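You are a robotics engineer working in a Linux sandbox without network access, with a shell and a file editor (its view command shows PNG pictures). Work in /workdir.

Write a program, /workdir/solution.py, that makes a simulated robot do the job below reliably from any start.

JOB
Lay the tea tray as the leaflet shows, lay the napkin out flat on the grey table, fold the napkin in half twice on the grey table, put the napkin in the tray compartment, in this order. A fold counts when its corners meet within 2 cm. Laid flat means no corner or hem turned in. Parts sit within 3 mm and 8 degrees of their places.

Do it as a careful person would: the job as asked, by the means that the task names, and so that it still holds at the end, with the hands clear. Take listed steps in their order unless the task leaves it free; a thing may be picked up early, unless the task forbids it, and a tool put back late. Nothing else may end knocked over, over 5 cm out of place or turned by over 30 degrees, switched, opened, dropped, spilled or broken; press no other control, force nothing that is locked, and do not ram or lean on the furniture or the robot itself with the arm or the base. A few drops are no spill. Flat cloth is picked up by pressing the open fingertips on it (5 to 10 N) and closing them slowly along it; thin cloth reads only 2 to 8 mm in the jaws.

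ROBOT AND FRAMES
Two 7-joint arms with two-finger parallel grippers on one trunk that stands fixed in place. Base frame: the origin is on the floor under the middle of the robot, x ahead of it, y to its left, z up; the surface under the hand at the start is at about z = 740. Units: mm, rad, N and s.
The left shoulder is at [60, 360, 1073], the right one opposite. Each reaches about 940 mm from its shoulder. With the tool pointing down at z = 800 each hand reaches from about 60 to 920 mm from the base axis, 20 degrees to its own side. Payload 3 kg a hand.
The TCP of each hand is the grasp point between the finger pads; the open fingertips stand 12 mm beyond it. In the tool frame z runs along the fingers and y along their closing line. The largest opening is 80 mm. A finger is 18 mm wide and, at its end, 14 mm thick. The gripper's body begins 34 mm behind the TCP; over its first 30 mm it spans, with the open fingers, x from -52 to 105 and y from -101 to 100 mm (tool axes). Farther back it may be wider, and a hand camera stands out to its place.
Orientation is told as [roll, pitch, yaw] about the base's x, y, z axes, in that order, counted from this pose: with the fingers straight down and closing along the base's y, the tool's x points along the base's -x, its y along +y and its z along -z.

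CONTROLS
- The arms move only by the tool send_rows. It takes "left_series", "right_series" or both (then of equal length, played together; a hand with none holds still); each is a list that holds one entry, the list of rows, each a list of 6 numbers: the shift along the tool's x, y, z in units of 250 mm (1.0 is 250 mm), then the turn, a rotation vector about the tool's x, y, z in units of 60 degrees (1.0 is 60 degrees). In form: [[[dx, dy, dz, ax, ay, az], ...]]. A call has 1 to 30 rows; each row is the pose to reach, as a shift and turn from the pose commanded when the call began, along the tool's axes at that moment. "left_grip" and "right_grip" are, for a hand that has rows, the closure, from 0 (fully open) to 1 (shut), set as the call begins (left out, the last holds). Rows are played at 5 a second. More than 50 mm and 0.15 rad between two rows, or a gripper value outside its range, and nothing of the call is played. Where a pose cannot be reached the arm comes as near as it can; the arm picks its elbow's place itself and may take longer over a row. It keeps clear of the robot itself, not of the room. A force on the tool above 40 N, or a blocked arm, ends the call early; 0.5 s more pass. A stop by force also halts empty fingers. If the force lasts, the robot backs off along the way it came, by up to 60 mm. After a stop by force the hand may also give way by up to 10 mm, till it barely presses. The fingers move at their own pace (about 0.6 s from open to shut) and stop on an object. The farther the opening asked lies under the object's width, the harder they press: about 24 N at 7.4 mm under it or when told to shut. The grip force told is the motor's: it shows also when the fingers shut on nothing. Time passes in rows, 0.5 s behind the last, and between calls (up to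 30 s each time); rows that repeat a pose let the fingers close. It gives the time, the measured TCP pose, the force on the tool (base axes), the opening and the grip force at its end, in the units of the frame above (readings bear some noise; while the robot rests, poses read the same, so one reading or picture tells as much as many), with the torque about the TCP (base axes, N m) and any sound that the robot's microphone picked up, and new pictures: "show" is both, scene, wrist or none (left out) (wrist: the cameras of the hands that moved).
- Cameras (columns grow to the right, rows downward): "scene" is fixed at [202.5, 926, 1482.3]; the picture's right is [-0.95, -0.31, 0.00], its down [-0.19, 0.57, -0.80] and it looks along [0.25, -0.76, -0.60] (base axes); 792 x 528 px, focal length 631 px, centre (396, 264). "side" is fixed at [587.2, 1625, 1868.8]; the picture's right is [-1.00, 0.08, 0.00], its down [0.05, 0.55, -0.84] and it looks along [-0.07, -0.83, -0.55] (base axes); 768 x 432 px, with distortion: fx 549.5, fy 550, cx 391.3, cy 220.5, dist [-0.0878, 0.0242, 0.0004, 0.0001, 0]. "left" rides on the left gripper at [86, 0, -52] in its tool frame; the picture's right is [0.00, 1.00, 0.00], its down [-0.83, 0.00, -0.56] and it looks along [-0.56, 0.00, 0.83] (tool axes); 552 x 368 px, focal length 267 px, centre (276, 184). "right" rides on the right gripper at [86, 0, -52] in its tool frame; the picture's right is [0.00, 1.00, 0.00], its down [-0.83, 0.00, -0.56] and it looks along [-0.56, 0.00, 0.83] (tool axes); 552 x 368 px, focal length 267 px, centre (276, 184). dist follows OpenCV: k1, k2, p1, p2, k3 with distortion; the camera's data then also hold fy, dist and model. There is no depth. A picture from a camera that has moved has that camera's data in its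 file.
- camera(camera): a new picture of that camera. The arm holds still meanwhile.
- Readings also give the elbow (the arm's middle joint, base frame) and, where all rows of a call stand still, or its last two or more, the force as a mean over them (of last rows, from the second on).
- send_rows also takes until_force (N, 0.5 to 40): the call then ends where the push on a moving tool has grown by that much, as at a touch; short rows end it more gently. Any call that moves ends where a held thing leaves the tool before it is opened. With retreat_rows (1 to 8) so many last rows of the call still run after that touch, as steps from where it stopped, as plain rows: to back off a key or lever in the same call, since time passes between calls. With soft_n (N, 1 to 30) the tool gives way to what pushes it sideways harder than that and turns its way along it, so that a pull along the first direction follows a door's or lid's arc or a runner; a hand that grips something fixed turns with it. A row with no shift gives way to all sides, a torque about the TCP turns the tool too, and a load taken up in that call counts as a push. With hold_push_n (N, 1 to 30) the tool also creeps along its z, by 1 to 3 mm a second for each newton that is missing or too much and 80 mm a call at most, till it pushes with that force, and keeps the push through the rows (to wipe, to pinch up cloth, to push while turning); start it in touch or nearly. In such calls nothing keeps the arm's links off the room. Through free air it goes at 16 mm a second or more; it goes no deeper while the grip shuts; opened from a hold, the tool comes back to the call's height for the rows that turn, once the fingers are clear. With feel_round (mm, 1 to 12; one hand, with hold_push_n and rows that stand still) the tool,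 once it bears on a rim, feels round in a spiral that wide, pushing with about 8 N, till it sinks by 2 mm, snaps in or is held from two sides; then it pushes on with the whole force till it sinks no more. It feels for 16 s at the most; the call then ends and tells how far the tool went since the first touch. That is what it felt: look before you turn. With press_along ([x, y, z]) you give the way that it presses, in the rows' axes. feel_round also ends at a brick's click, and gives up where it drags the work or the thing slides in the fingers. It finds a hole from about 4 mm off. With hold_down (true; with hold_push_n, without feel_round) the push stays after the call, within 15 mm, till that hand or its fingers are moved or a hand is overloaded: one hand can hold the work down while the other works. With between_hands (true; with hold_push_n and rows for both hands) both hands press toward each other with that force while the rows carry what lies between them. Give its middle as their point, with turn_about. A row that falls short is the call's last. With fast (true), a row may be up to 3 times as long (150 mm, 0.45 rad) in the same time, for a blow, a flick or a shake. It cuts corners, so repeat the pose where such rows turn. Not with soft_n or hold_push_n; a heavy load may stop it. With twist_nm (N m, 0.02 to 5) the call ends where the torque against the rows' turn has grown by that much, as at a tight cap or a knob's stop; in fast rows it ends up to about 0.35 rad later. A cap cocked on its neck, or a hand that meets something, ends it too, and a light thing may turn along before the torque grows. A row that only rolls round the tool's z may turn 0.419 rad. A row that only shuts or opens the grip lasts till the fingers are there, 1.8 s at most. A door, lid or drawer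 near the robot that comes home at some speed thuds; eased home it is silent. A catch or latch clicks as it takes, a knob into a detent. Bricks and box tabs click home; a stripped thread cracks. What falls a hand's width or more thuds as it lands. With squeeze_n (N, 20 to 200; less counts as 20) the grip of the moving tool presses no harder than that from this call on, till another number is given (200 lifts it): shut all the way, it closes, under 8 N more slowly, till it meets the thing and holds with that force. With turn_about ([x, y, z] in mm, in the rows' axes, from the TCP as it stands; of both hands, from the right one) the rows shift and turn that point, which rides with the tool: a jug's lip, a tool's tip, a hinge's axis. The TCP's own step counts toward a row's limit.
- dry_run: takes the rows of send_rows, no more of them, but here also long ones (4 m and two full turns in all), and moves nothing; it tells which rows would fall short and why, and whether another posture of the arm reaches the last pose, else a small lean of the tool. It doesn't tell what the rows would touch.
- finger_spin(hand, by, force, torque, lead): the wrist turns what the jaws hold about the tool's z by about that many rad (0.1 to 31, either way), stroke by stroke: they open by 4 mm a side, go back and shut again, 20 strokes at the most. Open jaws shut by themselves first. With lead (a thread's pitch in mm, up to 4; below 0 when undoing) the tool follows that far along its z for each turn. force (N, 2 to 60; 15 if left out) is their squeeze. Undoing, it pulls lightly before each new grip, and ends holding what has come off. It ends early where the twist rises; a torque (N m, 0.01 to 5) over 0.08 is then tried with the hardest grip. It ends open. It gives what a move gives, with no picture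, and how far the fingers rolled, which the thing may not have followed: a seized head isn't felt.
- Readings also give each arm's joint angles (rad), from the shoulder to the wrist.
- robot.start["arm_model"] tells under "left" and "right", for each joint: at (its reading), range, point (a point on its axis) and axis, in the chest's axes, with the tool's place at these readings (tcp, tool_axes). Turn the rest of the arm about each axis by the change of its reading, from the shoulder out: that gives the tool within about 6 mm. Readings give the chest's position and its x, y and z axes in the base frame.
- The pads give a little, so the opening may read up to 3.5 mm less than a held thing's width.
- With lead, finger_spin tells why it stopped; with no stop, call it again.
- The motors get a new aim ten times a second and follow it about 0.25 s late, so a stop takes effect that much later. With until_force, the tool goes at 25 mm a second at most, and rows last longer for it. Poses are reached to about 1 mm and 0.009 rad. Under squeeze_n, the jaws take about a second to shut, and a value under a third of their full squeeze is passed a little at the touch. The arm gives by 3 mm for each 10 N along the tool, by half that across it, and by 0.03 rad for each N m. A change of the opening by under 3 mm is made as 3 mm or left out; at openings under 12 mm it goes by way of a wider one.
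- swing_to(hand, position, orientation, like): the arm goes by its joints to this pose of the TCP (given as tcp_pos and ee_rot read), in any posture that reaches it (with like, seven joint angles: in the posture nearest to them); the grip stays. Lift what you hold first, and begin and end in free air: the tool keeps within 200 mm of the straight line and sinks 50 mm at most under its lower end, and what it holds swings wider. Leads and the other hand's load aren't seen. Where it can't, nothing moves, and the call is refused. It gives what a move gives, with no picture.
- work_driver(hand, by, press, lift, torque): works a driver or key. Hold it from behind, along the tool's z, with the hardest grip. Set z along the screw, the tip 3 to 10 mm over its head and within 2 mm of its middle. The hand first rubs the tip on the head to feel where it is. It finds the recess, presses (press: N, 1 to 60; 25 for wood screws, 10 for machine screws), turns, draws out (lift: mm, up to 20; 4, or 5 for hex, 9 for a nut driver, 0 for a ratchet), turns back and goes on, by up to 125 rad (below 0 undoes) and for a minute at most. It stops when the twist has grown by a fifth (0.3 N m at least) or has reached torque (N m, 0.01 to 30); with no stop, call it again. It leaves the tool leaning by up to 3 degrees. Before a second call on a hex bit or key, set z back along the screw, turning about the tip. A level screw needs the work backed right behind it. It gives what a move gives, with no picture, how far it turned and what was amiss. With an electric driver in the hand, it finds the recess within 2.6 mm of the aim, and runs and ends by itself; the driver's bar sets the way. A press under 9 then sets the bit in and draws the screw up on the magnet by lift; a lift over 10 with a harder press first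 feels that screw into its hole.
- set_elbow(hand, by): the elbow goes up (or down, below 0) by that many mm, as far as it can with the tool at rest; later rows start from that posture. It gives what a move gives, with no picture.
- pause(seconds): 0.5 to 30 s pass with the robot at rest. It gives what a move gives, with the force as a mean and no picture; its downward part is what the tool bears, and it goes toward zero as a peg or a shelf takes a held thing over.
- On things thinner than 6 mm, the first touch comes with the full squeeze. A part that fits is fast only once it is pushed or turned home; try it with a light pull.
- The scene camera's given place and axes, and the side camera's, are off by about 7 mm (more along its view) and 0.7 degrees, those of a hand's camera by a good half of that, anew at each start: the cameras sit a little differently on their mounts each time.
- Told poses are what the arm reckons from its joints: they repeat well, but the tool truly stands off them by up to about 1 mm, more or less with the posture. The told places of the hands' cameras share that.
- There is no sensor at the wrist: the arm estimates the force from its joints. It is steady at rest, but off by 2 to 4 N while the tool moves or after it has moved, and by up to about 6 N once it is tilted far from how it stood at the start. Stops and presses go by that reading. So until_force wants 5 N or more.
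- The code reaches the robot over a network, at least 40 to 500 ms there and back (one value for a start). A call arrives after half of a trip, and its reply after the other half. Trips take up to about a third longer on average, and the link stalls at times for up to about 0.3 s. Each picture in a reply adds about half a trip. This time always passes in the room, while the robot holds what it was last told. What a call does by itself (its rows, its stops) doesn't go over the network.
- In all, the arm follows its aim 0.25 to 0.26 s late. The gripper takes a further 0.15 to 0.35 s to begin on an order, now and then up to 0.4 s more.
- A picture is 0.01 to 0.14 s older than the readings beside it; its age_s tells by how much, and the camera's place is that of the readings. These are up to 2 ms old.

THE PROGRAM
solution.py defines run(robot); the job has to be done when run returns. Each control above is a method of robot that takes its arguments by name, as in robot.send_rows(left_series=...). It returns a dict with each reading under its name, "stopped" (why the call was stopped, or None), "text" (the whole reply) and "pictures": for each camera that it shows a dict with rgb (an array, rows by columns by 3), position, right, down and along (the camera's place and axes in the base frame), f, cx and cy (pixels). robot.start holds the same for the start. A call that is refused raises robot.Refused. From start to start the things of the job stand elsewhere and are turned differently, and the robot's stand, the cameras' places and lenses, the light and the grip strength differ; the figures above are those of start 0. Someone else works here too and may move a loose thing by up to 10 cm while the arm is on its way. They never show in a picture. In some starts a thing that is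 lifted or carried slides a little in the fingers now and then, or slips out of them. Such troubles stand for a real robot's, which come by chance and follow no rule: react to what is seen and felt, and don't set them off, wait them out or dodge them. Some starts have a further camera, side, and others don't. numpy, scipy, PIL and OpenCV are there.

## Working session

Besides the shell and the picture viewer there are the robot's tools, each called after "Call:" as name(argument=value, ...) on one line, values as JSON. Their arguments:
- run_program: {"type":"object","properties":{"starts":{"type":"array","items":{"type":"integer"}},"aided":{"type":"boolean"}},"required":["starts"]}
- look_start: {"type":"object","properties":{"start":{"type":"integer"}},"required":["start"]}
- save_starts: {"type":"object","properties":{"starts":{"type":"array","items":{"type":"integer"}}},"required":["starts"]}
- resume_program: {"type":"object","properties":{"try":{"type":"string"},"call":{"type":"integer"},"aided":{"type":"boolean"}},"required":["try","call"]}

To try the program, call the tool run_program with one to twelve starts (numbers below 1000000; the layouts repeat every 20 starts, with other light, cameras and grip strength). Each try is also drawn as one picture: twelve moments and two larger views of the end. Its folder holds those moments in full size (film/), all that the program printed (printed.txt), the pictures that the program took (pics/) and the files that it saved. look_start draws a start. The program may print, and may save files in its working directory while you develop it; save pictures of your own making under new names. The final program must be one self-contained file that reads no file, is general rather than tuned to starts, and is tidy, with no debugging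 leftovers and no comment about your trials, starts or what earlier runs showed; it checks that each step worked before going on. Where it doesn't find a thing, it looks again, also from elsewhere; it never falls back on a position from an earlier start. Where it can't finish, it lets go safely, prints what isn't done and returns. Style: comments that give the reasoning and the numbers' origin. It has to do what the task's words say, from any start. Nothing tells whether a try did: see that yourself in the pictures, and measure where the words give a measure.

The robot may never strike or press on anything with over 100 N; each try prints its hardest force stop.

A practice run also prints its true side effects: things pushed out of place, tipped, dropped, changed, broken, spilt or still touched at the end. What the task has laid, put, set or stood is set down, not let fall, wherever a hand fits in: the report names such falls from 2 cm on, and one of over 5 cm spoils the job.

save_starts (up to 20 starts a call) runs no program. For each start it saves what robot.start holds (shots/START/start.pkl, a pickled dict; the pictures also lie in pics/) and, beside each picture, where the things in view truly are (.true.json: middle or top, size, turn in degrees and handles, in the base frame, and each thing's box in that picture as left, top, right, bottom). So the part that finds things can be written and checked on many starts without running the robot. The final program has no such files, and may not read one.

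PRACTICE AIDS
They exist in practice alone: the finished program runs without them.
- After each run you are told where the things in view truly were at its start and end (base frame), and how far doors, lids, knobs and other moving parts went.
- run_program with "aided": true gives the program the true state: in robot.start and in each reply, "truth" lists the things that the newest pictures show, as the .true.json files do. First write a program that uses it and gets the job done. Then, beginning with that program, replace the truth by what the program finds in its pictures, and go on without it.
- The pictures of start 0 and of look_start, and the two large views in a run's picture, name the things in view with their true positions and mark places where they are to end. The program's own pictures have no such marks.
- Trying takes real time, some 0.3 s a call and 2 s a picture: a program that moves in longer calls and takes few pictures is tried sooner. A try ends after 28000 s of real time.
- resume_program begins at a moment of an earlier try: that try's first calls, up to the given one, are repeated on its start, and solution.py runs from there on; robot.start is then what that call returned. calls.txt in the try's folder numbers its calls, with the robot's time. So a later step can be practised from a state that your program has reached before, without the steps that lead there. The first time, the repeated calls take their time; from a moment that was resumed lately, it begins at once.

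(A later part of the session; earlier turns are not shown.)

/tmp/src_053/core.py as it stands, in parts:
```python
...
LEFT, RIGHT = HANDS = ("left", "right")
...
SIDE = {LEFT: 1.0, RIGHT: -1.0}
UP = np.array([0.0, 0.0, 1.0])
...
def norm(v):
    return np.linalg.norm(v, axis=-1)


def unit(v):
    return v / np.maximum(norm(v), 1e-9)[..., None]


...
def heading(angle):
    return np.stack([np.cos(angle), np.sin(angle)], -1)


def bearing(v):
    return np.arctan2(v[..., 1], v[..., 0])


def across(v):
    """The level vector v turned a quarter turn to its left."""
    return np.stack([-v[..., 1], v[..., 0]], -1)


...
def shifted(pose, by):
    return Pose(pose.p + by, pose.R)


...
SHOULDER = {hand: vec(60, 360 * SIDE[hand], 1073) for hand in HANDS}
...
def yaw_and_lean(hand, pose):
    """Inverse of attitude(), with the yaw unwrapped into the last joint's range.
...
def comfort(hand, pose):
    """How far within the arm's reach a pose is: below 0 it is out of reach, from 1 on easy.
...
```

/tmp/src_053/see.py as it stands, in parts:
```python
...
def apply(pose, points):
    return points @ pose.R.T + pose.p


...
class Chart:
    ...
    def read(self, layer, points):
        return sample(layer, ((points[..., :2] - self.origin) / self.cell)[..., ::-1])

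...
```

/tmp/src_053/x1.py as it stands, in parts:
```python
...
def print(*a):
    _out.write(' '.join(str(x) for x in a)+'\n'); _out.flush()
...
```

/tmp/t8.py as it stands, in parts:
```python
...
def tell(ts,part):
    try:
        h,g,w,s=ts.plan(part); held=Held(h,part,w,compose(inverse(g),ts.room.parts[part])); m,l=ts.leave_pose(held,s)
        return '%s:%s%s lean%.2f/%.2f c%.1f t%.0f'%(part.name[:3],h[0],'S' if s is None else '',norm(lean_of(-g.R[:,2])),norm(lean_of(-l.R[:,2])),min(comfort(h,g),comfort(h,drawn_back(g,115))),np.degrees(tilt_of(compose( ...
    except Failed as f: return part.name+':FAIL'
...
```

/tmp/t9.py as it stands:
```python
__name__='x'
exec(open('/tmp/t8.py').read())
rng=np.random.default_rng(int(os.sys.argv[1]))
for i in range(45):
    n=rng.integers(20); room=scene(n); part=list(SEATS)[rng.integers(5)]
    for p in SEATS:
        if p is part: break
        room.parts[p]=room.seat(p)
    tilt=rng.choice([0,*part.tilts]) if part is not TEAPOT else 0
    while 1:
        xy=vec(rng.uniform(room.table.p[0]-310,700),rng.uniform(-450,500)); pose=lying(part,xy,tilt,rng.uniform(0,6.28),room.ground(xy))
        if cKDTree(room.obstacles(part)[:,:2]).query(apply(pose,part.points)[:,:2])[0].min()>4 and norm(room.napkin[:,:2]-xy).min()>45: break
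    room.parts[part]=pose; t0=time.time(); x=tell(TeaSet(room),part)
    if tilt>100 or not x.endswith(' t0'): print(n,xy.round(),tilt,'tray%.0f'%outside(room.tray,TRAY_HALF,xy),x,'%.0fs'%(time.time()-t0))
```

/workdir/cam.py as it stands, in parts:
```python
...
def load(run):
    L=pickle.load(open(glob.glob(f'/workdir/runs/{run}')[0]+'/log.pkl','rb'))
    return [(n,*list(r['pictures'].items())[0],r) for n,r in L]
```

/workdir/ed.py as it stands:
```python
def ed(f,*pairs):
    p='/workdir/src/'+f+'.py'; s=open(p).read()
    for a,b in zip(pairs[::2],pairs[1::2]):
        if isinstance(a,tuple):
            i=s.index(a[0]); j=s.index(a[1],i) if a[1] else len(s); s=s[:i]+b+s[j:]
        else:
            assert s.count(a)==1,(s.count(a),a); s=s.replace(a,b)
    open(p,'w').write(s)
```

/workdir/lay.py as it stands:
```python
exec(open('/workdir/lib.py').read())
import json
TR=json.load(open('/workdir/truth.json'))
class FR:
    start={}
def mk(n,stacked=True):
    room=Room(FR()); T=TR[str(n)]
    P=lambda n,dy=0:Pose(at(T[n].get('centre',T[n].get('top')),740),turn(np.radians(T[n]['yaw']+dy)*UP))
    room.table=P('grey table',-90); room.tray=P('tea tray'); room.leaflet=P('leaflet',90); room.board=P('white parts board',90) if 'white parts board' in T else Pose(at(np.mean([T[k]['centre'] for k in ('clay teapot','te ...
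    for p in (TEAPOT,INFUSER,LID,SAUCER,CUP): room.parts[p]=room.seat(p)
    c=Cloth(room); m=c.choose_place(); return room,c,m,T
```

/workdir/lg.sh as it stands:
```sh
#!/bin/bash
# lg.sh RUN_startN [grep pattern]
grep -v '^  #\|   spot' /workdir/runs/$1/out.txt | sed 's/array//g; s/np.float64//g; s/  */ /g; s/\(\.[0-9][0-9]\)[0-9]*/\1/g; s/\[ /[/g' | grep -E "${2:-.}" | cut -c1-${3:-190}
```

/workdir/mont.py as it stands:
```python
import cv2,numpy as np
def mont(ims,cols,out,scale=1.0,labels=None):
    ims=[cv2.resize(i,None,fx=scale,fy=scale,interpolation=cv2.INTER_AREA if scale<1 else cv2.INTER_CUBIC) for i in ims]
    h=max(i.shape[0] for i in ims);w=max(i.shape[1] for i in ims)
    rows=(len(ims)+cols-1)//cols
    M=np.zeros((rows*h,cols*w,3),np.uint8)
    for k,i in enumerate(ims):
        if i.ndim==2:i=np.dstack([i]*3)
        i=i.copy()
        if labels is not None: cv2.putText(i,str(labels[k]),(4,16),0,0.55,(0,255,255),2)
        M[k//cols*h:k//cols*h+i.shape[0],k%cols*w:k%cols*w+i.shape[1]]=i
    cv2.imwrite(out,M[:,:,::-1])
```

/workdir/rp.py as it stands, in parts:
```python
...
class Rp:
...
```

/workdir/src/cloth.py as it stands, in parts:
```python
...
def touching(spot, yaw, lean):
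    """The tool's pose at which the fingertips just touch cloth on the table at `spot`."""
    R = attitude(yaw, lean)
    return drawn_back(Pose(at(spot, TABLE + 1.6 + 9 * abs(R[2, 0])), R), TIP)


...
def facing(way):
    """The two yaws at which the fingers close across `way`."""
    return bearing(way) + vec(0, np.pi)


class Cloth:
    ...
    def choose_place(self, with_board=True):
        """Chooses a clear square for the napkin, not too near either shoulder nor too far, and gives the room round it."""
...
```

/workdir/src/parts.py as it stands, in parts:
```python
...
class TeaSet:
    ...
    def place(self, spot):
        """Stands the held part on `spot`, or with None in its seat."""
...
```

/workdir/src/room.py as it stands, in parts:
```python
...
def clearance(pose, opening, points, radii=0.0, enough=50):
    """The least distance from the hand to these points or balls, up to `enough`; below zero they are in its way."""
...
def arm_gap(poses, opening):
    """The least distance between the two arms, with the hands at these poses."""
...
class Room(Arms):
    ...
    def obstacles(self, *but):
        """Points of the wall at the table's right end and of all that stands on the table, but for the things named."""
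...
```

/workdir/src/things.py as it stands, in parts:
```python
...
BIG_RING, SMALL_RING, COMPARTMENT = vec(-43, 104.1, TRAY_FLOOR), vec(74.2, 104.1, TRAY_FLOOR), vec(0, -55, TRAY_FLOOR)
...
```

```bash
cd /workdir; python3 - <<'E'
from ed import ed
ed('parts','''        return np.sqrt(room) + ease - 2 * lean ** 2 - 0.1 * yaw_and_lean(hand, pose)[2] if room > 1 else -np.inf
''','''        strain = 2 * lean ** 2 + 3 * lean ** 4 + 0.1 * yaw_and_lean(hand, pose)[2]
        return np.sqrt(room) + ease - strain if room > 1 else -np.inf
''')
E
sed -i "s/m,l=ts.leave_pose(held,s)/m,l=ts.leave_pose(held,s); l=l or Pose(g.p,np.eye(3))/" /tmp/t8.py;  python3 /tmp/t9.py 1 & python3 /tmp/t9.py 2 > /tmp/o2; wait; cat /tmp/o2
```

```text
9 [379. 451.] 135 tray444 lid:l lean0.31/0.47 c0.4 t90 2s
16 [439. -19.] 80 tray150 inf:r lean0.45/0.77 c1.0 t10 2s
18 [689.  40.] 180 tray213 inf:rS lean0.00/0.00 c0.6 t0 0s
3 [292.  52.] 135 tray129 lid:r lean0.79/0.35 c1.0 t70 4s
16 [397. 312.] 180 tray484 sau:rS lean0.00/0.00 c0.5 t0 0s
6 [328. 163.] 135 tray244 lid:l lean0.63/0.51 c1.0 t70 3s
5 [617. 465.] 135 tray565 lid:l lean0.63/0.51 c1.0 t70 2s
17 [365. 340.] 135 tray558 lid:l lean0.25/0.98 c0.8 t70 2s
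15 [392. -74.] 65 tray37 cup:r lean0.24/0.58 c1.0 t30 3s
6 [354.  14.] 180 tray96 sau:rS lean0.00/0.00 c1.0 t0 0s
1 [691. 144.] 85 tray299 cup:l lean0.73/0.61 c1.0 t10 1s
7 [361. 489.] 180 tray438 sau:l lean0.16/1.03 c0.8 t130 1s
16 [468. -88.] 180 tray79 inf:rS lean0.00/0.00 c1.0 t0 0s
0 [423. 357.] 135 tray417 lid:r lean0.47/0.84 c0.7 t60 3s
4 [429. 273.] 85 tray356 cup:l lean0.70/0.61 c1.0 t10 2s
10 [634. 442.] 180 tray580 inf:l lean0.00/1.05 c1.0 t120 1s
5 [ 283. -372.] 135 tray49 lid:l lean0.25/0.98 c0.8 t70 1s
9 [ 348. -362.] 135 tray85 lid:r lean0.47/0.84 c0.8 t60 3s
15 [375. -83.] 180 tray37 sau:rS lean0.00/0.00 c1.0 t0 0s
6 [ 558. -339.] 135 tray-52 lid:r lean0.94/0.54 c0.6 t50 1s
18 [628. 297.] 135 tray441 lid:l lean0.16/0.45 c1.0 t100 1s
1 [ 345. -249.] 0 tray44 teapot:FAIL 0s
13 [ 276. -102.] 180 tray248 sau:rS lean0.00/0.00 c0.4 t0 0s
5 [366. 290.] 180 tray365 sau:rS lean0.00/0.00 c1.0 t0 0s
11 [648. -34.] 135 tray31 lid:FAIL 1s
11 [ 363. -413.] 135 tray77 lid:r lean0.25/0.98 c0.9 t70 2s
12 [677. 263.] 180 tray217 sau:l lean0.00/1.05 c1.0 t120 1s
10 [490. 467.] 85 tray559 cup:l lean0.70/0.61 c1.0 t10 1s
2 [ 619. -438.] 180 tray41 sau:rS lean0.00/0.00 c1.0 t0 0s
19 [438. 133.] 180 tray159 inf:rS lean0.00/0.00 c1.0 t0 0s
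8 [ 684. -394.] 180 tray103 sau:rS lean0.00/0.00 c1.0 t0 0s
19 [ 349. -274.] 135 tray28 lid:l lean0.47/0.84 c1.0 t60 3s
10 [625.  69.] 135 tray225 lid:r lean0.16/0.98 c1.0 t70 2s
0 [ 402. -205.] 180 tray-71 cup:rS lean0.00/0.00 c1.0 t0 0s
13 [325. 469.] 135 tray799 lid:l lean0.25/0.45 c0.7 t100 1s
16 [ 459. -366.] 135 tray-43 lid:r lean0.25/0.45 c1.0 t100 1s
8 [ 677. -346.] 80 tray94 inf:r lean0.45/0.77 c1.0 t10 1s
8 [602. 179.] 135 tray344 lid:l lean0.63/0.51 c0.8 t70 2s
17 [593. 387.] 135 tray562 lid:l lean0.47/0.49 c1.0 t80 2s
```

```bash
cd /workdir; python3 - <<'E'
from ed import ed
ed('parts','merit - 12 * abs(tilt)','merit - 25 * abs(tilt)')
ed('things','(57, 0, 126, 234)','(57, 3, 126, 234)')
ed('core','return unit(axis[:2]) * np.arccos','return heading(bearing(axis)) * np.arccos')
E
python3 /tmp/t9.py 1 | cut -d']' -f2 | tr '\n' ';' & python3 /tmp/t8.py | grep -E "^1[23468]" > /tmp/o2; wait; echo; cat /tmp/o2; for s in 7 12 26 28; do echo "== $s"; ./lg.sh 053_start$s "^SHUT|^REL|FAILED|CLEAR|BOARD|STAGE|GIVEUP|^STATE|PLACE" 150 | sed -n '/STAGE/,$p' | awk '/^STATE/{n++;l=$0;next} {if(l){print n" rounds",l;l=""} print}'; done
```

```text
 135 tray444 lid:l lean0.16/0.98 c0.3 t70 1s; 180 tray213 inf:l lean0.63/0.94 c1.0 t90 4s; 135 tray129 lid:r lean0.47/0.84 c0.4 t60 4s; 180 tray484 sau:r lean0.47/1.10 c1.0 t90 3s; 135 tray244 lid:l lean0.79/0.52 c1.0 t60 3s; 135 tray565 lid:l lean0.79/0.52 c0.4 t60 3s; 135 tray558 lid:l lean0.25/0.98 c0.8 t70 2s; 180 tray96 sau:l lean0.47/1.10 c1.0 t90 4s; 180 tray438 sau:l lean0.47/1.10 c0.0 t90 3s; 180 tray79 inf:l lean0.63/0.94 c1.0 t90 5s; 135 tray417 lid:r lean0.47/0.84 c0.7 t60 3s; 180 tray580 inf:l lean0.63/0.94 c1.0 t90 2s; 135 tray49 lid:l lean0.25/0.98 c0.8 t70 1s; 135 tray85 lid:r lean0.47/0.84 c0.8 t60 3s; 180 tray37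 sau:l lean0.47/1.10 c0.7 t90 5s; 135 tray-52 lid:r lean0.94/0.54 c0.6 t50 1s; 135 tray441 lid:l lean0.31/0.47 c1.0 t90 1s; 0 tray44 teapot:FAIL 0s; 180 tray248 sau:l lean0.47/1.10 c1.0 t90 5s; 180 tray365 sau:l lean0.94/0.45 c1.0 t100 4s;
12 inf:l lean0.30/1.10 c1.0 t0 | sau:l lean0.16/0.16 c1.0 t0 | cup:l lean0.66/0.47 c0.7 t0 7s
13 tea:l lean0.24/0.00 c1.0 t0 | lid:l lean0.29/0.16 c1.0 t0 | cup:l lean0.69/0.47 c0.5 t0 2s
14 tea:l lean0.23/0.00 c1.0 t0 | lid:l lean0.31/0.31 c0.5 t0 | sau:l lean0.16/0.16 c0.5 t0 | cup:l lean0.70/0.47 c1.0 t0 4s
16 inf:l lean0.51/0.94 c1.0 t0 | sau:l lean0.21/0.47 c0.3 t0 4s
18 sau:l lean0.16/0.16 c1.0 t0 | cup:r lean0.66/0.47 c0.8 t0 4s
== 7
STAGE laid 291
PLACE [462. -112.] -6.79
PLACE [444. 242.] 29.2
BOARD [466.8 567.1 740. ] [466.6 566.5 740. ] @[469 567 740] err[-0.5 2. ]
7 rounds STATE skew 2.21 astray 8.75
SHUT ['r', 'l'] off [-1.5, -1.2] w [3.2, 1.9] draw [-22, -20, 16, 17] lat [4, -3, -3, 1]
REL1 [-14, 323] [1, 324]
SHUT ['l'] off [0.2] w [3.8] draw [-32, 38, 38, -32] lat [0, -2, -3, 2]
REL back [1, 4, -1, -3] side [8, -34, 13, 14] max 49 top 782
SHUT ['l'] off [0.7] w [0.0] draw [0, 0, 0, 0] lat [0, 0, 0, 0]
FAILED the fingers have missed the napkin
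REL back [1, 5, -2, -3] side [6, -34, 15, 13] max 49 top 782
BOARD [426.9 464.6 740. ] [427.6 464.5 740. ] @[428 465 740] err[0.2 1.1]
== 12
STAGE laid 321
PLACE [558. 224.] -4.48
PLACE [522. 266.] 30.1
BOARD [512. 545.3 740. ] [512. 545.3 740. ] @[513 548 740] err[-0.3 2.7]
17 rounds STATE skew 4.64 astray 12.6
SHUT ['r', 'l'] off [-1.4, -1.7] w [2.2, 1.9] draw [-20, 16, 16, -22] lat [-5, -4, 1, 0]
REL1 [9, -2] [3, 0]
SHUT ['l'] off [0.8] w [3.1] draw [31, 36, -34, -32] lat [2, 1, 0, 1]
REL back [13, -2, -19, 8] side [-9, 0, 15, -6] max 39 top 771
SHUT ['r'] off [-0.4] w [1.7] draw [0, 0, 0, 0] lat [0, 0, 0, 0]
REL back [70, -54, -24, 8] side [18, 65, 23, -106] max 182 top 791
GIVEUP the hands do not get down to the napkin
== 26
STAGE laid 343
PLACE [486. 122.] 28
9 rounds STATE skew 6.05 astray 16.9
SHUT ['r', 'l'] off [-1.1, -0.4] w [2.5, 5.9] draw [-20, -19, 14, 17] lat [-3, -1, -1, -1]
REL1 [-8, 322] [0, 320]
SHUT ['l'] off [1.7] w [3.2] draw [-31, 36, 37, -31] lat [0, -3, -4, 0]
REL back [3, 15, 1, -20] side [8, -28, 12, 7] max 50 top 781
SHUT ['r'] off [-2.8] w [4.7] draw [20, 24, 25, 13] lat [1, 5, -3, 2]
REL back [10, 11, -9, -12] side [4, -17, 21, -8] max 43 top 783
== 28
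STAGE laid 330
PLACE [510. 32.] 23.1
11 rounds STATE skew 7.39 astray 20.9
SHUT ['r', 'l'] off [-1.3, -1.0] w [2.1, 2.4] draw [-21, -20, 16, 31] lat [4, -1, 2, 2]
REL1 [10, 327] [22, 301]
SHUT ['l'] off [1.9] w [7.0] draw [-31, 33, 36, -29] lat [0, 0, 0, 2]
REL back [5, 11, -7, -10] side [0, -5, 8, -2] max 22 top 761
SHUT ['r'] off [-3.1] w [9.8] draw [24, 27, 26, 24] lat [3, -1, -1, 5]
REL back [1, 13, -13, -1] side [5, -8, 8, -5] max 32 top 786
```

```bash
cd /workdir; cat crop.py; for s in 7 12 26 28; do ./lg.sh 053_start$s "^SEE|^NAP" 110 | tail -8 | cut -c1-100; done
```

```text
# crop.py COLS SIZE RUN_N:tags... : crops round the yellow blob -> v/a.jpg
import sys,pickle
from mont import *
ims=[];lab=[];S=int(sys.argv[2])
for a in sys.argv[3:]:
    run,calls=a.split(':'); L=pickle.load(open('/workdir/runs/'+run.replace('_','_start')+'/log.pkl','rb'))
    for c in calls.split(','):
        c,_,sel=c.partition('@')
        m=[(n,r) for n,r in L if (c in n.split(' ',1)[1] if c[0].isalpha() else n.split()[0]=='#'+c)]
        if sel: m=[m[int(k)] for k in sel.split('+') if -len(m)<=int(k)<len(m)]
        for n,r in m:
            cam,p=list(r['pictures'].items())[0];im=np.ascontiguousarray(p['rgb'][::-1,::-1] if cam in('left','right') else p['rgb'])
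            h=cv2.cvtColor(im,cv2.COLOR_RGB2HSV); k=((h[...,0]>17)&(h[...,0]<32)&(h[...,1]>120)).astype(np.uint8); k=cv2.morphologyEx(cv2.morphologyEx(k,cv2.MORPH_OPEN,np.ones((3,3))),cv2.MORPH_CLOSE,np.ones((11,11)))
            nn,_,st,_=cv2.connectedComponentsWithStats(k)
            x,y,w,hh=st[1+st[1:,4].argmax()][:4] if nn>1 else (0,0,552,368)
            s=S/(max(w,hh)*1.2); M=np.array([[s,0,S/2-s*(x+w/2)],[0,s,S/2-s*(y+hh/2)]])
            ims.append(cv2.warpAffine(im,M,(S,S),flags=cv2.INTER_CUBIC));lab.append(f'{run} {n}')
mont(ims,int(sys.argv[1]),'v/a.jpg',1.0,lab)
SEE 8 call 434 spread 1.03 [([602, 402], 1.0), ([280, 394], 1.0), ([285, 83], 1.0), ([600, 81], 1.0)
NAP [[283, 80, 741], [280, 395, 741], [602, 403, 743], [601, 80, 741]] 0.95 748.0 [315. 322.1 323. 3
SEE 9 call 461 spread 0.51 [([552, 404], 1.0), ([404, 396], 0.92), ([408, 82], 0.0), ([556, 80], 1.0
NAP [[552, 82, 742], [535, 405, 743], [554, 404, 743], [556, 80, 743]] 0.49 766.0 [323.4 19. 324. 4.
SEE 10 call 483 spread 0.25 [([551, 305], 0.95), ([403, 290], 0.0), ([410, 143], 0.4), ([567, 153], 
NAP [[545, 308, 741], [503, 311, 747], [550, 306, 745], [551, 304, 741]] 0.25 782.0 [42.5 47.3 4.6 7
SEE 11 call 501 spread 0.16 [([558, 191], 0.37), ([397, 213], 0.0), ([410, 118], 0.0), ([567, 135], 
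NAP [[541, 288, 741], [501, 289, 747], [550, 286, 745], [548, 285, 741]] 0.26 782.0 [40.5 49.1 4.6 7
SEE 18 call 640 spread 1.06 [([680, 427], 1.0), ([359, 427], 1.0), ([352, 108], 1.0), ([678, 106], 1
NAP [[356, 429, 741], [680, 426, 741], [676, 104, 744], [351, 107, 744]] 0.99 748.0 [324. 322. 325. 
SEE 19 call 668 spread 0.52 [([597, 428], 1.0), ([444, 428], 0.74), ([433, 106], 1.0), ([593, 105], 
NAP [[589, 429, 741], [598, 427, 741], [593, 104, 746], [590, 104, 741]] 0.49 755.0 [9.2 323.1 5.8 3
SEE 20 call 690 spread 0.26 [([588, 335], -0.0), ([454, 331], -0.0), ([441, 186], 1.0), ([592, 168],
NAP [[593, 333, 743], [602, 318, 741], [616, 301, 741], [596, 328, 741]] 0.26 771.0 [17.6 22. 33.6 6
SEE 21 call 710 spread 0.33 [([469, -37], 1.0), ([361, 29], 1.0), ([311, -109], 0.0), ([528, -131], 
NAP [[358, 38, 741], [469, -34, 749], [418, -35, 756], [294, -85, 745]] 0.31 791.0 [132.5 51.5 134.2
SEE 9 call 512 spread 1.04 [([636, 288], 1.0), ([320, 289], 1.0), ([313, -29], 1.0), ([630, -33], 1.
NAP [[307, -33, 741], [318, 289, 741], [636, 289, 741], [632, -34, 741]] 0.98 746.0 [322.2 318. 323.
SEE 10 call 539 spread 0.52 [([554, 290], 1.0), ([395, 289], 1.0), ([394, -32], 1.0), ([549, -32], 1
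NAP [[550, -35, 742], [547, 287, 741], [554, 290, 741], [549, -30, 743]] 0.5 752.0 [322. 7.6 320. 5.
SEE 11 call 561 spread 0.24 [([560, 184], 1.0), ([400, 189], 0.19), ([398, 43], -0.0), ([528, 21], -
NAP [[556, 186, 741], [520, 198, 742], [560, 184, 741], [555, 163, 741]] 0.24 781.0 [38. 42.4 21.6 2
SEE 12 call 585 spread 0.25 [([590, -186], 0.22), ([452, -196], 0.6), ([434, -336], 0.88), ([587, -3
NAP [[607, -347, 749], [608, -326, 756], [589, -364, 749], [585, -335, 749]] 0.24 783.0 [22.2 43.1 2
SEE 11 call 535 spread 1.06 [([660, 195], 1.0), ([338, 174], 1.0), ([352, -141], 1.0), ([669, -128],
NAP [[350, -144, 741], [335, 176, 741], [659, 197, 743], [670, -128, 741]] 0.99 747.0 [320.4 324.7 3
SEE 12 call 560 spread 0.53 [([616, 184], 1.0), ([457, 181], 1.0), ([467, -138], 1.0), ([617, -139],
NAP [[618, -141, 742], [614, 186, 743], [616, 181, 744], [607, -121, 742]] 0.51 765.0 [327. 5.5 302.
SEE 13 call 582 spread 0.27 [([608, 96], 0.15), ([457, 83], 0.0), ([460, -71], 1.0), ([610, -77], 0.
NAP [[612, 92, 741], [607, 98, 744], [620, 80, 747], [610, 77, 741]] 0.27 761.0 [8.4 22.4 12. 15.1] 
SEE 14 call 606 spread 0.16 [([557, -304], 0.92), ([454, -297], 0.67), ([429, -427], 1.0), ([524, -4
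NAP [[533, -459, 749], [546, -447, 753], [519, -461, 764], [532, -449, 749]] 0.16 786.0 [18.1 32.3 2
```

```bash
cd /workdir; python3 crop.py 5 300 053_7:top8.@2,hang@0,top9.@2,hang@1,top10.@2 053_12:top18.@2,hang@0,top19.@2,hang@1,top20.@2 053_26:top9.@2,hang@0,top10.@2,hang@1,top11.@2 053_28:top11.@2,hang@0,top12.@3,hang@1,top13.@2
```

```text
(no output)
```

View /workdir/v/a.jpg

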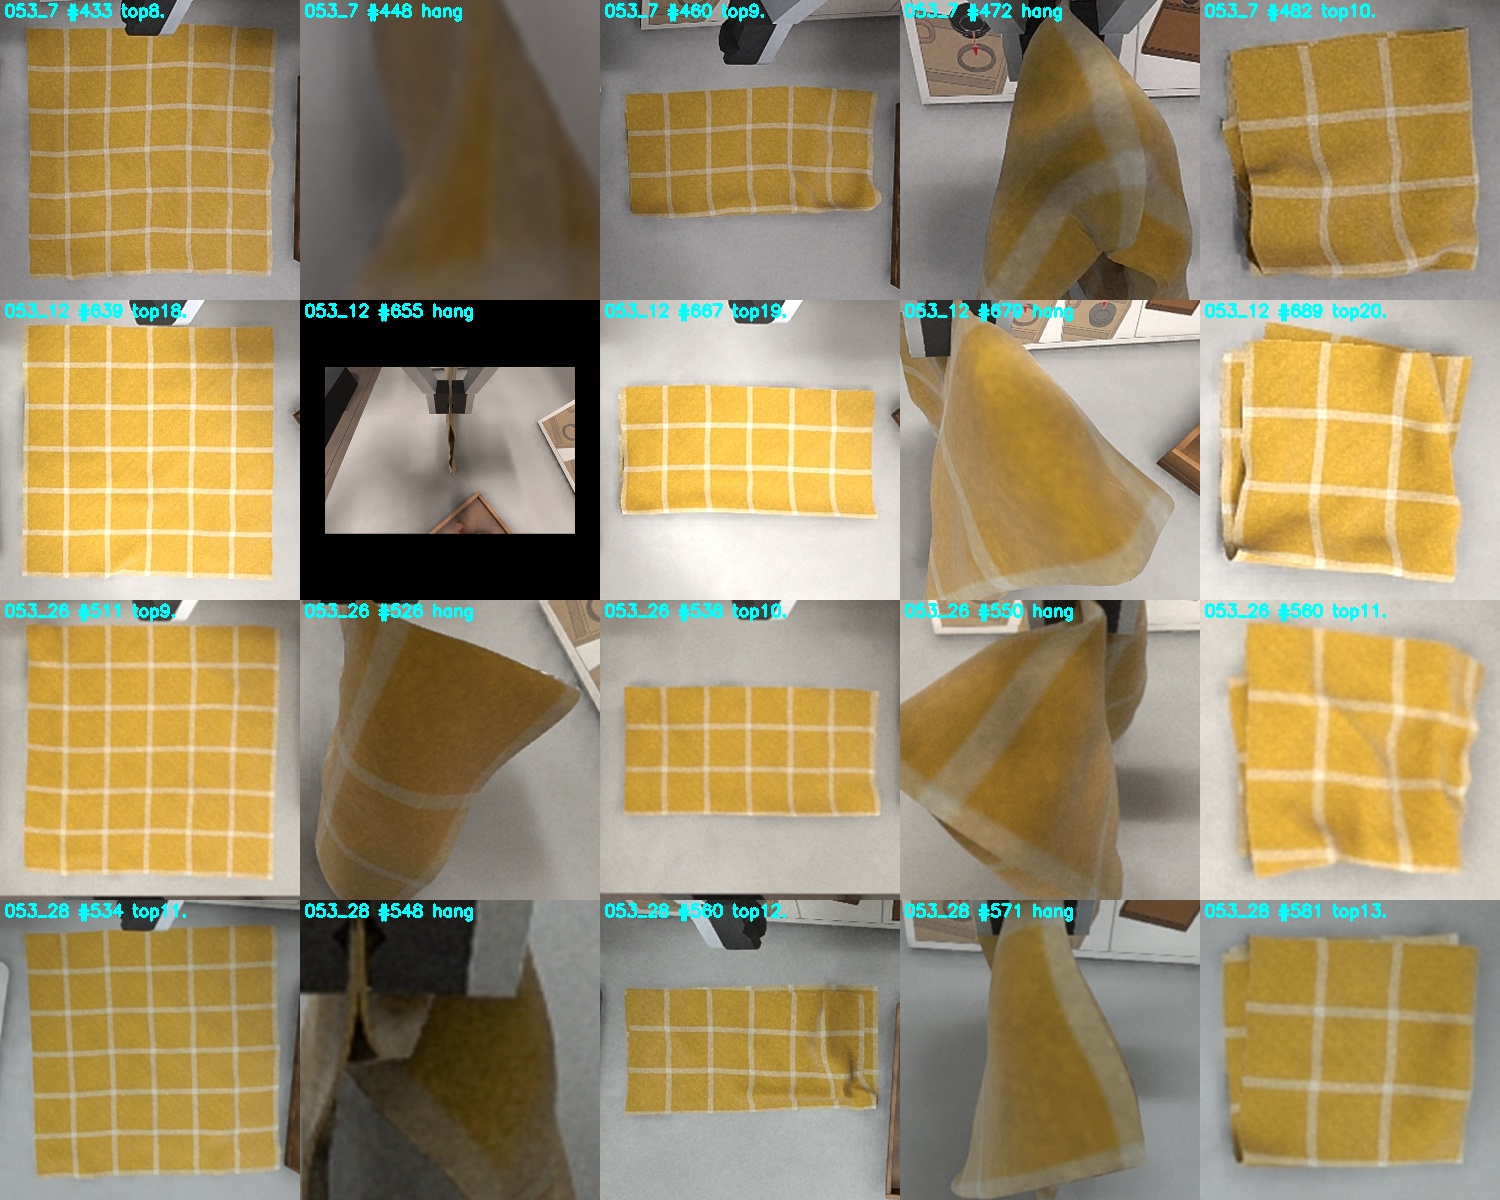

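```bash
cd /workdir; ls runs/053_start7 runs/045_start4; for r in 033 044; do for d in runs/${r}_start*; do echo $d $(./lg.sh ${d#runs/} "^SHUT|^REL" 70 | tr '\n' '|'); done; done
```

```text
runs/045_start4:
calls.txt
film
film.png
log.pkl
out.txt
pics
printed.txt
solution.py

runs/053_start7:
calls.txt
film
film.png
log.pkl
out.txt
pics
printed.txt
solution.py
runs/033_start13
runs/033_start14
runs/033_start17
runs/033_start18
runs/033_start2
runs/033_start4
runs/044_start13 REL back [-6, 20, -1, -13] side [8, -26, 5, 13] z [741, 741, 741, 749]|REL back [20, 11, -16, -15] side [4, -1, 9, -12] z [749, 750, 754, 753|
runs/044_start14 REL back [-48, 4, 35, 10] side [25, -38, -7, 20] z [741, 741, 741, 741|REL back [-53, 28, 31, -6] side [-13, -26, 18, 21] z [741, 741, 741, 7|
runs/044_start17 REL back [2, 5, 2, -9] side [-11, 7, 4, -1] z [741, 741, 742, 745] max|REL back [-9, 8, 4, -3] side [-4, -3, -1, 8] z [741, 741, 742, 745] ma|
runs/044_start18 REL back [-8, -5, 21, -8] side [21, -29, -16, 23] z [741, 741, 741, 74|REL back [-12, -29, 71, -31] side [86, -103, -68, 85] z [749, 764, 741|
runs/044_start2
runs/044_start4 REL back [-11, -5, 14, 2] side [12, 5, -11, -6] z [741, 741, 741, 742]|REL back [3, 1, 10, -15] side [9, 6, -9, -5] z [749, 750, 750, 752] ma|
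```

```bash
cd /workdir
cat > /tmp/t10.py <<'E'
exec(open('/workdir/rp.py').read())
def pair(room,mid,ang,z,pitches,half=67,opening=80,rolls=(0,)):
    d=heading(ang); obs=room.obstacles('napkin'); best=(-99,None)
    opts={}
    for h in HANDS:
        o=[]
        for yaw,p,r in itertools.product(facing(d),pitches,rolls):
            pose=shifted(touching(mid+SIDE[h]*half*d,yaw,p*heading(yaw)+r*across(d)),z*UP)
            if min(comfort(h,pose),comfort(h,shifted(pose,140*UP)))>0 and clearance(pose,opening,obs)>6: o.append((p,pose))
        opts[h]=o
    for (a,A),(b,B) in itertools.product(*opts.values()):
        best=max(best,(arm_gap({LEFT:A,RIGHT:B},opening),(a,b)),key=first)
    return best[0]
if __name__=='__main__':
  for n in range(20):
    room,c,m,T=mk(n); room.napkin=np.zeros((0,3))
    if m<20: c.choose_place(False)
    C=apply(room.tray,COMPARTMENT)[:2]
    f=[int(pair(room,c.place,np.radians(a),0,(0,-.13,-.28))) for a in range(0,181,30)]
    l=[]
    for k in range(4):
        lead=heading(bearing(room.tray.R[:,0])+k*np.pi/2); a=bearing(across(lead))%np.pi
        l.append((int(np.degrees(a)),int(max(pair(room,C+60*lead,aa,16,(0,-.28,.3,.6,.9),opening=30) for aa in (a,a+np.pi)))))
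    print(n,c.place.astype(int),f,'comp',C.astype(int),int(norm(C-SHOULDER[LEFT][:2])),l)
E
python3 /tmp/t10.py
```

```text
0 [546 128] [3, 26, 55, 55, 64, 49, -30] comp [ 437 -179] 658 [(0, 24), (90, -99), (0, 6), (90, 86)]
1 [540 104] [3, 28, 58, 64, 64, 47, -23] comp [ 487 -330] 812 [(65, -99), (155, -99), (64, -73), (154, 81)]
2 [546  86] [0, 28, 60, 64, 64, 44, -26] comp [ 568 -264] 805 [(169, -10), (78, -99), (168, -99), (78, -99)]
3 [504 146] [16, 30, 54, 55, 64, 52, -7] comp [ 476 -157] 664 [(97, 42), (7, -99), (97, -11), (6, 74)]
4 [528 116] [7, 29, 57, 55, 64, 49, -18] comp [ 463 -217] 704 [(115, 11), (25, -99), (115, -11), (24, 81)]
5 [498 116] [15, 32, 58, 64, 64, 51, -9] comp [ 512 -207] 726 [(71, 52), (162, -99), (71, -38), (162, 48)]
6 [486 122] [18, 33, 58, 55, 64, 51, -5] comp [ 522 -284] 793 [(91, 16), (0, -99), (90, -74), (0, 81)]
7 [450 236] [35, 34, 47, 49, 64, 29, -32] comp [ 424 -166] 639 [(90, 52), (0, -99), (89, -44), (180, 81)]
8 [504  32] [5, 36, 64, 55, 64, 43, -3] comp [ 461 -374] 837 [(87, -99), (177, -99), (87, -99), (176, -99)]
9 [546 206] [9, 24, 49, 64, 64, 19, -59] comp [ 546 -218] 755 [(81, 52), (171, -99), (80, -38), (171, 81)]
10 [498 110] [14, 32, 59, 64, 64, 50, -9] comp [ 413 -223] 682 [(161, 12), (71, -99), (161, -11), (71, 15)]
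11 [552 188] [6, 23, 50, 64, 64, 52, -59] comp [ 556 -156] 716 [(27, 16), (117, -99), (27, -11), (117, 86)]
12 [534 260] [16, 25, 45, 44, 64, -99, -99] comp [ 457 -146] 643 [(36, 25), (126, -99), (36, 6), (126, 86)]
13 [480 -46] [1, 48, 64, 64, 64, 38, 13] comp [ 516 -533] 1003 [(95, -99), (4, -99), (94, -99), (4, -99)]
14 [540 134] [5, 27, 55, 64, 64, 50, -30] comp [ 425 -211] 678 [(130, 12), (40, -99), (130, 6), (40, 81)]
15 [564 176] [2, 20, 51, 55, 64, 51, -59] comp [ 567 -269] 808 [(117, 52), (27, -99), (117, -11), (26, -99)]
16 [480  38] [12, 38, 64, 64, 64, 47, 2] comp [ 493 -284] 776 [(7, 23), (97, -99), (6, 6), (96, 57)]
17 [462   8] [13, 43, 64, 64, 64, 45, 11] comp [ 418 -353] 798 [(17, -99), (107, -99), (16, 6), (107, 42)]
18 [540  80] [0, 29, 61, 64, 64, 44, -24] comp [ 546 -250] 780 [(73, 36), (163, -99), (73, -38), (163, 48)]
19 [528 164] [11, 27, 52, 64, 64, 52, -30] comp [ 507 -268] 771 [(72, -99), (162, -99), (71, -38), (162, 81)]
```

```bash
cd /workdir; for r in 045 046 047 048 049 050 051 052; do for d in runs/${r}_start*; do echo $d $(./lg.sh ${d#runs/} "^SHUT|^REL" 100 | tr '\n' '|'); python3 -c "
import pickle;print([n for n,_ in pickle.load(open('$d/log.pkl','rb')) if 'top' not in n])"; done; done
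```

```text
runs/045_start4 REL back [-34, -5, 18, 22] side [2, -4, 6, -4] z [763, 763, 761, 774] max 57 top 926.0|REL back [-3, 1, 8, -7] side [4, -9, 3, 2] z [741, 741, 741, 743] max 15 top 775.0|REL back [22, 10, -8, -24] side [-3, -3, 3, 3] z [749, 750, 749, 752] max 46 top 770.0|
['#15 shut', '#17 hang', '#18 hang', '#21 open', '#36 gripped', '#38 hang', '#44 stowed']
runs/046_start4 REL back [-10, -3, 4, 9] side [8, -2, -6, 1] z [764, 765, 762, 777] max 24 top 925.0|REL back [-2, -1, 8, -6] side [6, -3, -4, 0] z [741, 741, 741, 744] max 14 top 766.0|
['#17 shut', '#18 shut', '#20 hang', '#21 hang', '#24 open']
runs/047_start4 REL back [-28, 1, 7, 20] side [-5, -1, 8, -2] z [758, 759, 757, 769] max 50 top 927.0|REL back [-4, -1, 6, -2] side [3, -9, 5, 1] z [741, 741, 741, 743] max 15 top 764.0|REL back [-32, -13, 15, 29] side [5, 12, 12, -29] z [837, 845, 837, 845] max 70 top 1003.0|REL back [0, -4, 5, -1] side [14, 13, 8, -35] z [749, 750, 749, 753] max 48 top 773.0|
['#15 shut', '#17 hang', '#37 shut', '#39 hang', '#47 stowed']
runs/048_start4 REL back [-7, 1, -1, 8] side [6, -9, 1, 2] z [765, 765, 763, 780] max 21 top 927.0|REL back [-5, 6, 8, -9] side [2, -18, 7, 8] z [741, 741, 741, 741] max 29 top 765.0|REL back [-10, 4, -2, 8] side [7, -11, 1, 3] z [849, 849, 849, 867] max 26 top 1008.0|REL back [7, 9, 10, -27] side [4, -15, 1, 10] z [749, 750, 749, 749] max 44 top 776.0|
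['#15 shut', '#17 hang', '#37 shut', '#39 hang', '#47 stowed']
runs/049_start4 REL back [-4, -1, 6, -2] side [3, -9, 5, 1] z [741, 741, 741, 743] max 15 top 764.0|REL back [-17, 0, 2, 16] side [2, -7, 4, 1] z [904, 902, 901, 913] max 34 top 1014.0|REL back [-7, 3, 7, -3] side [10, -9, 2, -4] z [749, 749, 749, 753] max 21 top 787.0|REL back [-6, 3, 7, -4] side [8, -11, 1, 2] z [749, 749, 749, 751] max 21 top 770.0|REL back [-6, 3, 7, -4] side [8, -10, 1, 2] z [749, 749, 749, 751] max 20 top 771.0|
['#15 shut', '#17 hang', '#22 down', '#24 open', '#27 stowed']
runs/050_start4 REL back [-3, 1, 8, -7] side [4, -9, 3, 2] z [741, 741, 741, 743] max 15 top 775.0|REL back [-20, -12, 11, 21] side [-3, -5, 7, 1] z [828, 835, 836, 856] max 49 top 1005.0|REL back [6, 2, 5, -13] side [-1, -4, 4, 1] z [749, 750, 749, 752] max 19 top 775.0|REL back [6, 2, 5, -13] side [-1, -4, 4, 1] z [749, 750, 749, 752] max 19 top 775.0|
['#12 down', '#14 shut', '#16 hang', '#20 open', '#23 stowed']
runs/051_start4 REL back [-4, -1, 6, -2] side [3, -9, 5, 1] z [741, 741, 741, 743] max 15 top 764.0|REL back [-2, -4, 6, 0] side [-1, -7, 6, 1] z [746, 742, 746, 751] max 17 top 763.0|REL back [-4, 0, 5, -2] side [0, -8, 4, 3] z [741, 741, 741, 744] max 14 top 763.0|
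['#14 down', '#19 shut']
runs/052_start4 REL back [-5, 6, 8, -9] side [2, -18, 7, 8] z [741, 741, 741, 741] max 29 top 765.0|REL back [0, -5, 9, -4] side [1, -8, 7, -1] z [741, 742, 742, 742] max 21 top 767.0|REL back [-4, 3, 8, -7] side [-3, -15, 7, 11] z [741, 741, 742, 742] max 28 top 764.0|
['#14 down', '#19 shut']
```

```bash
cd /workdir; for s in 7 12 26 28; do grep -B4 -m1 "^SHUT" runs/053_start$s/out.txt | grep send_rows | tail -1 | cut -c75-230; grep -A9 -m1 "^SHUT" runs/053_start$s/out.txt | grep -E "send_rows|PIC" | cut -c1-200 | head -4; done
```

```text
}  L[441.6,387.6,755.0][0.01,-0.12,-1.56] w1.9 F[-3.28,-2.34,16.11] R[443.9,138.1,754.2][-0.0,0.12,1.58] w3.2 F[-0.78,0.65,15.5] t817.9   rt817 
  #446 send_rows   L[439.6,386.9,768.5][-0.01,-0.13,-1.56] w1.9 F[-0.8,-1.1,-1.5] R[441.3,133.8,765.5][0.0,0.14,1.58] w1.6 F[-0.2,1.0,-0.4] t820.8   rt824 
  #447 send_rows   L[440.2,388.3,918.7][0.0,-0.13,-1.56] w1.9 F[-0.9,-2.6,-0.9] R[442.6,137.3,920.1][0.0,0.13,1.58] w1.6 F[0.0,0.0,-0.7] t824.0   rt831 
PIC hang call 448 w 1.6 [[440.0, 83.0, 756.0], [446.0, 397.0, 762.0], [449.0, 400.0, 757.0], [460.0, 85.0, 760.0]]
  #449 send_rows   L[410.3,386.8,763.6][-0.0,-0.13,-1.56] w1.9 F[-0.5,-0.8,0.7] R[412.9,135.7,763.1][-0.01,0.13,1.58] w1.6 F[1.4,-0.1,2.7] t830.2   rt845 
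}  L[520.0,417.9,753.8][0.0,-0.0,-1.58] w1.9 F[-1.68,-1.39,15.48] R[517.1,122.4,754.2][-0.0,0.12,1.56] w2.2 F[-2.41,0.06,15.7] t1075.8   rt1115 
  #653 send_rows   L[516.3,417.8,766.8][-0.0,0.0,-1.58] w1.9 F[-0.4,-1.6,-0.8] R[515.0,117.6,765.3][0.0,0.14,1.57] w2.0 F[-0.1,1.5,-0.1] t1077.1   rt1120 
  #654 send_rows   L[518.6,418.2,917.4][-0.01,0.0,-1.58] w1.9 F[0.2,-0.5,-0.1] R[516.2,120.8,919.8][0.0,0.13,1.56] w2.0 F[-2.0,-0.1,-1.7] t1079.3   rt1125 
PIC hang call 655 w 2.0 [[499.0, 429.0, 767.0], [503.0, 420.0, 756.0], [526.0, 105.0, 758.0], [515.0, 112.0, 757.0]]
  #656 send_rows   L[449.1,417.5,762.6][0.01,0.0,-1.58] w1.9 F[1.2,1.4,0.7] R[445.4,121.2,762.5][-0.0,0.13,1.56] w2.0 F[-2.1,0.4,-0.6] t1084.3   rt1139 
}  L[477.2,274.1,754.0][0.0,0.0,-1.59] w5.9 F[-0.7,-2.58,15.25] R[474.6,51.4,752.6][-0.0,-0.01,1.55] w2.5 F[1.89,-0.26,15.56] t850.2   rt887 
  #524 send_rows   L[476.4,275.2,769.2][-0.0,0.0,-1.58] w2.0 F[0.7,-2.8,0.4] R[472.0,49.2,767.3][0.0,0.0,1.56] w2.0 F[1.7,1.9,-1.9] t852.1   rt892 
  #525 send_rows   L[477.3,275.5,918.6][0.0,0.0,-1.59] w2.0 F[1.0,-1.9,-0.3] R[473.5,51.6,918.3][0.0,0.0,1.55] w2.0 F[1.0,1.2,-0.2] t854.5   rt898 
PIC hang call 526 w 2.0 [[491.0, -5.0, 746.0], [477.0, 285.0, 758.0], [477.0, 290.0, 755.0], [495.0, 4.0, 752.0]]
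  #527 send_rows   L[405.9,275.3,761.8][-0.0,-0.0,-1.59] w2.0 F[0.5,-1.6,0.6] R[404.1,51.5,761.5][-0.0,0.0,1.55] w2.0 F[1.4,-2.6,-0.7] t859.8   rt918 
}  L[499.4,169.8,753.6][0.0,0.0,-1.53] w2.4 F[-1.45,2.38,15.03] R[512.5,-122.3,754.6][-0.01,0.12,1.61] w2.1 F[0.87,-0.12,15.19] t1015.0   rt955 
  #546 send_rows   L[496.9,172.4,767.3][-0.01,0.0,-1.53] w2.4 F[0.2,-0.2,-1.1] R[509.5,-124.9,767.8][0.0,0.13,1.61] w2.1 F[1.5,1.0,-0.3] t1017.3   rt961 
  #547 send_rows   L[498.6,170.5,918.6][0.0,0.0,-1.53] w2.4 F[-0.8,1.6,-0.1] R[511.7,-122.5,920.2][0.0,0.14,1.62] w2.1 F[0.2,-1.5,-1.0] t1019.7   rt967 
PIC hang call 548 w 2.1 [[505.0, -142.0, 761.0], [509.0, 179.0, 758.0], [516.0, 176.0, 758.0], [541.0, -125.0, 792.0]]
  #549 send_rows   L[468.2,169.0,762.2][-0.0,0.0,-1.53] w2.4 F[-1.4,0.5,1.8] R[482.0,-124.3,763.3][0.0,0.13,1.61] w2.1 F[1.3,0.4,0.8] t1025.6   rt982 
```

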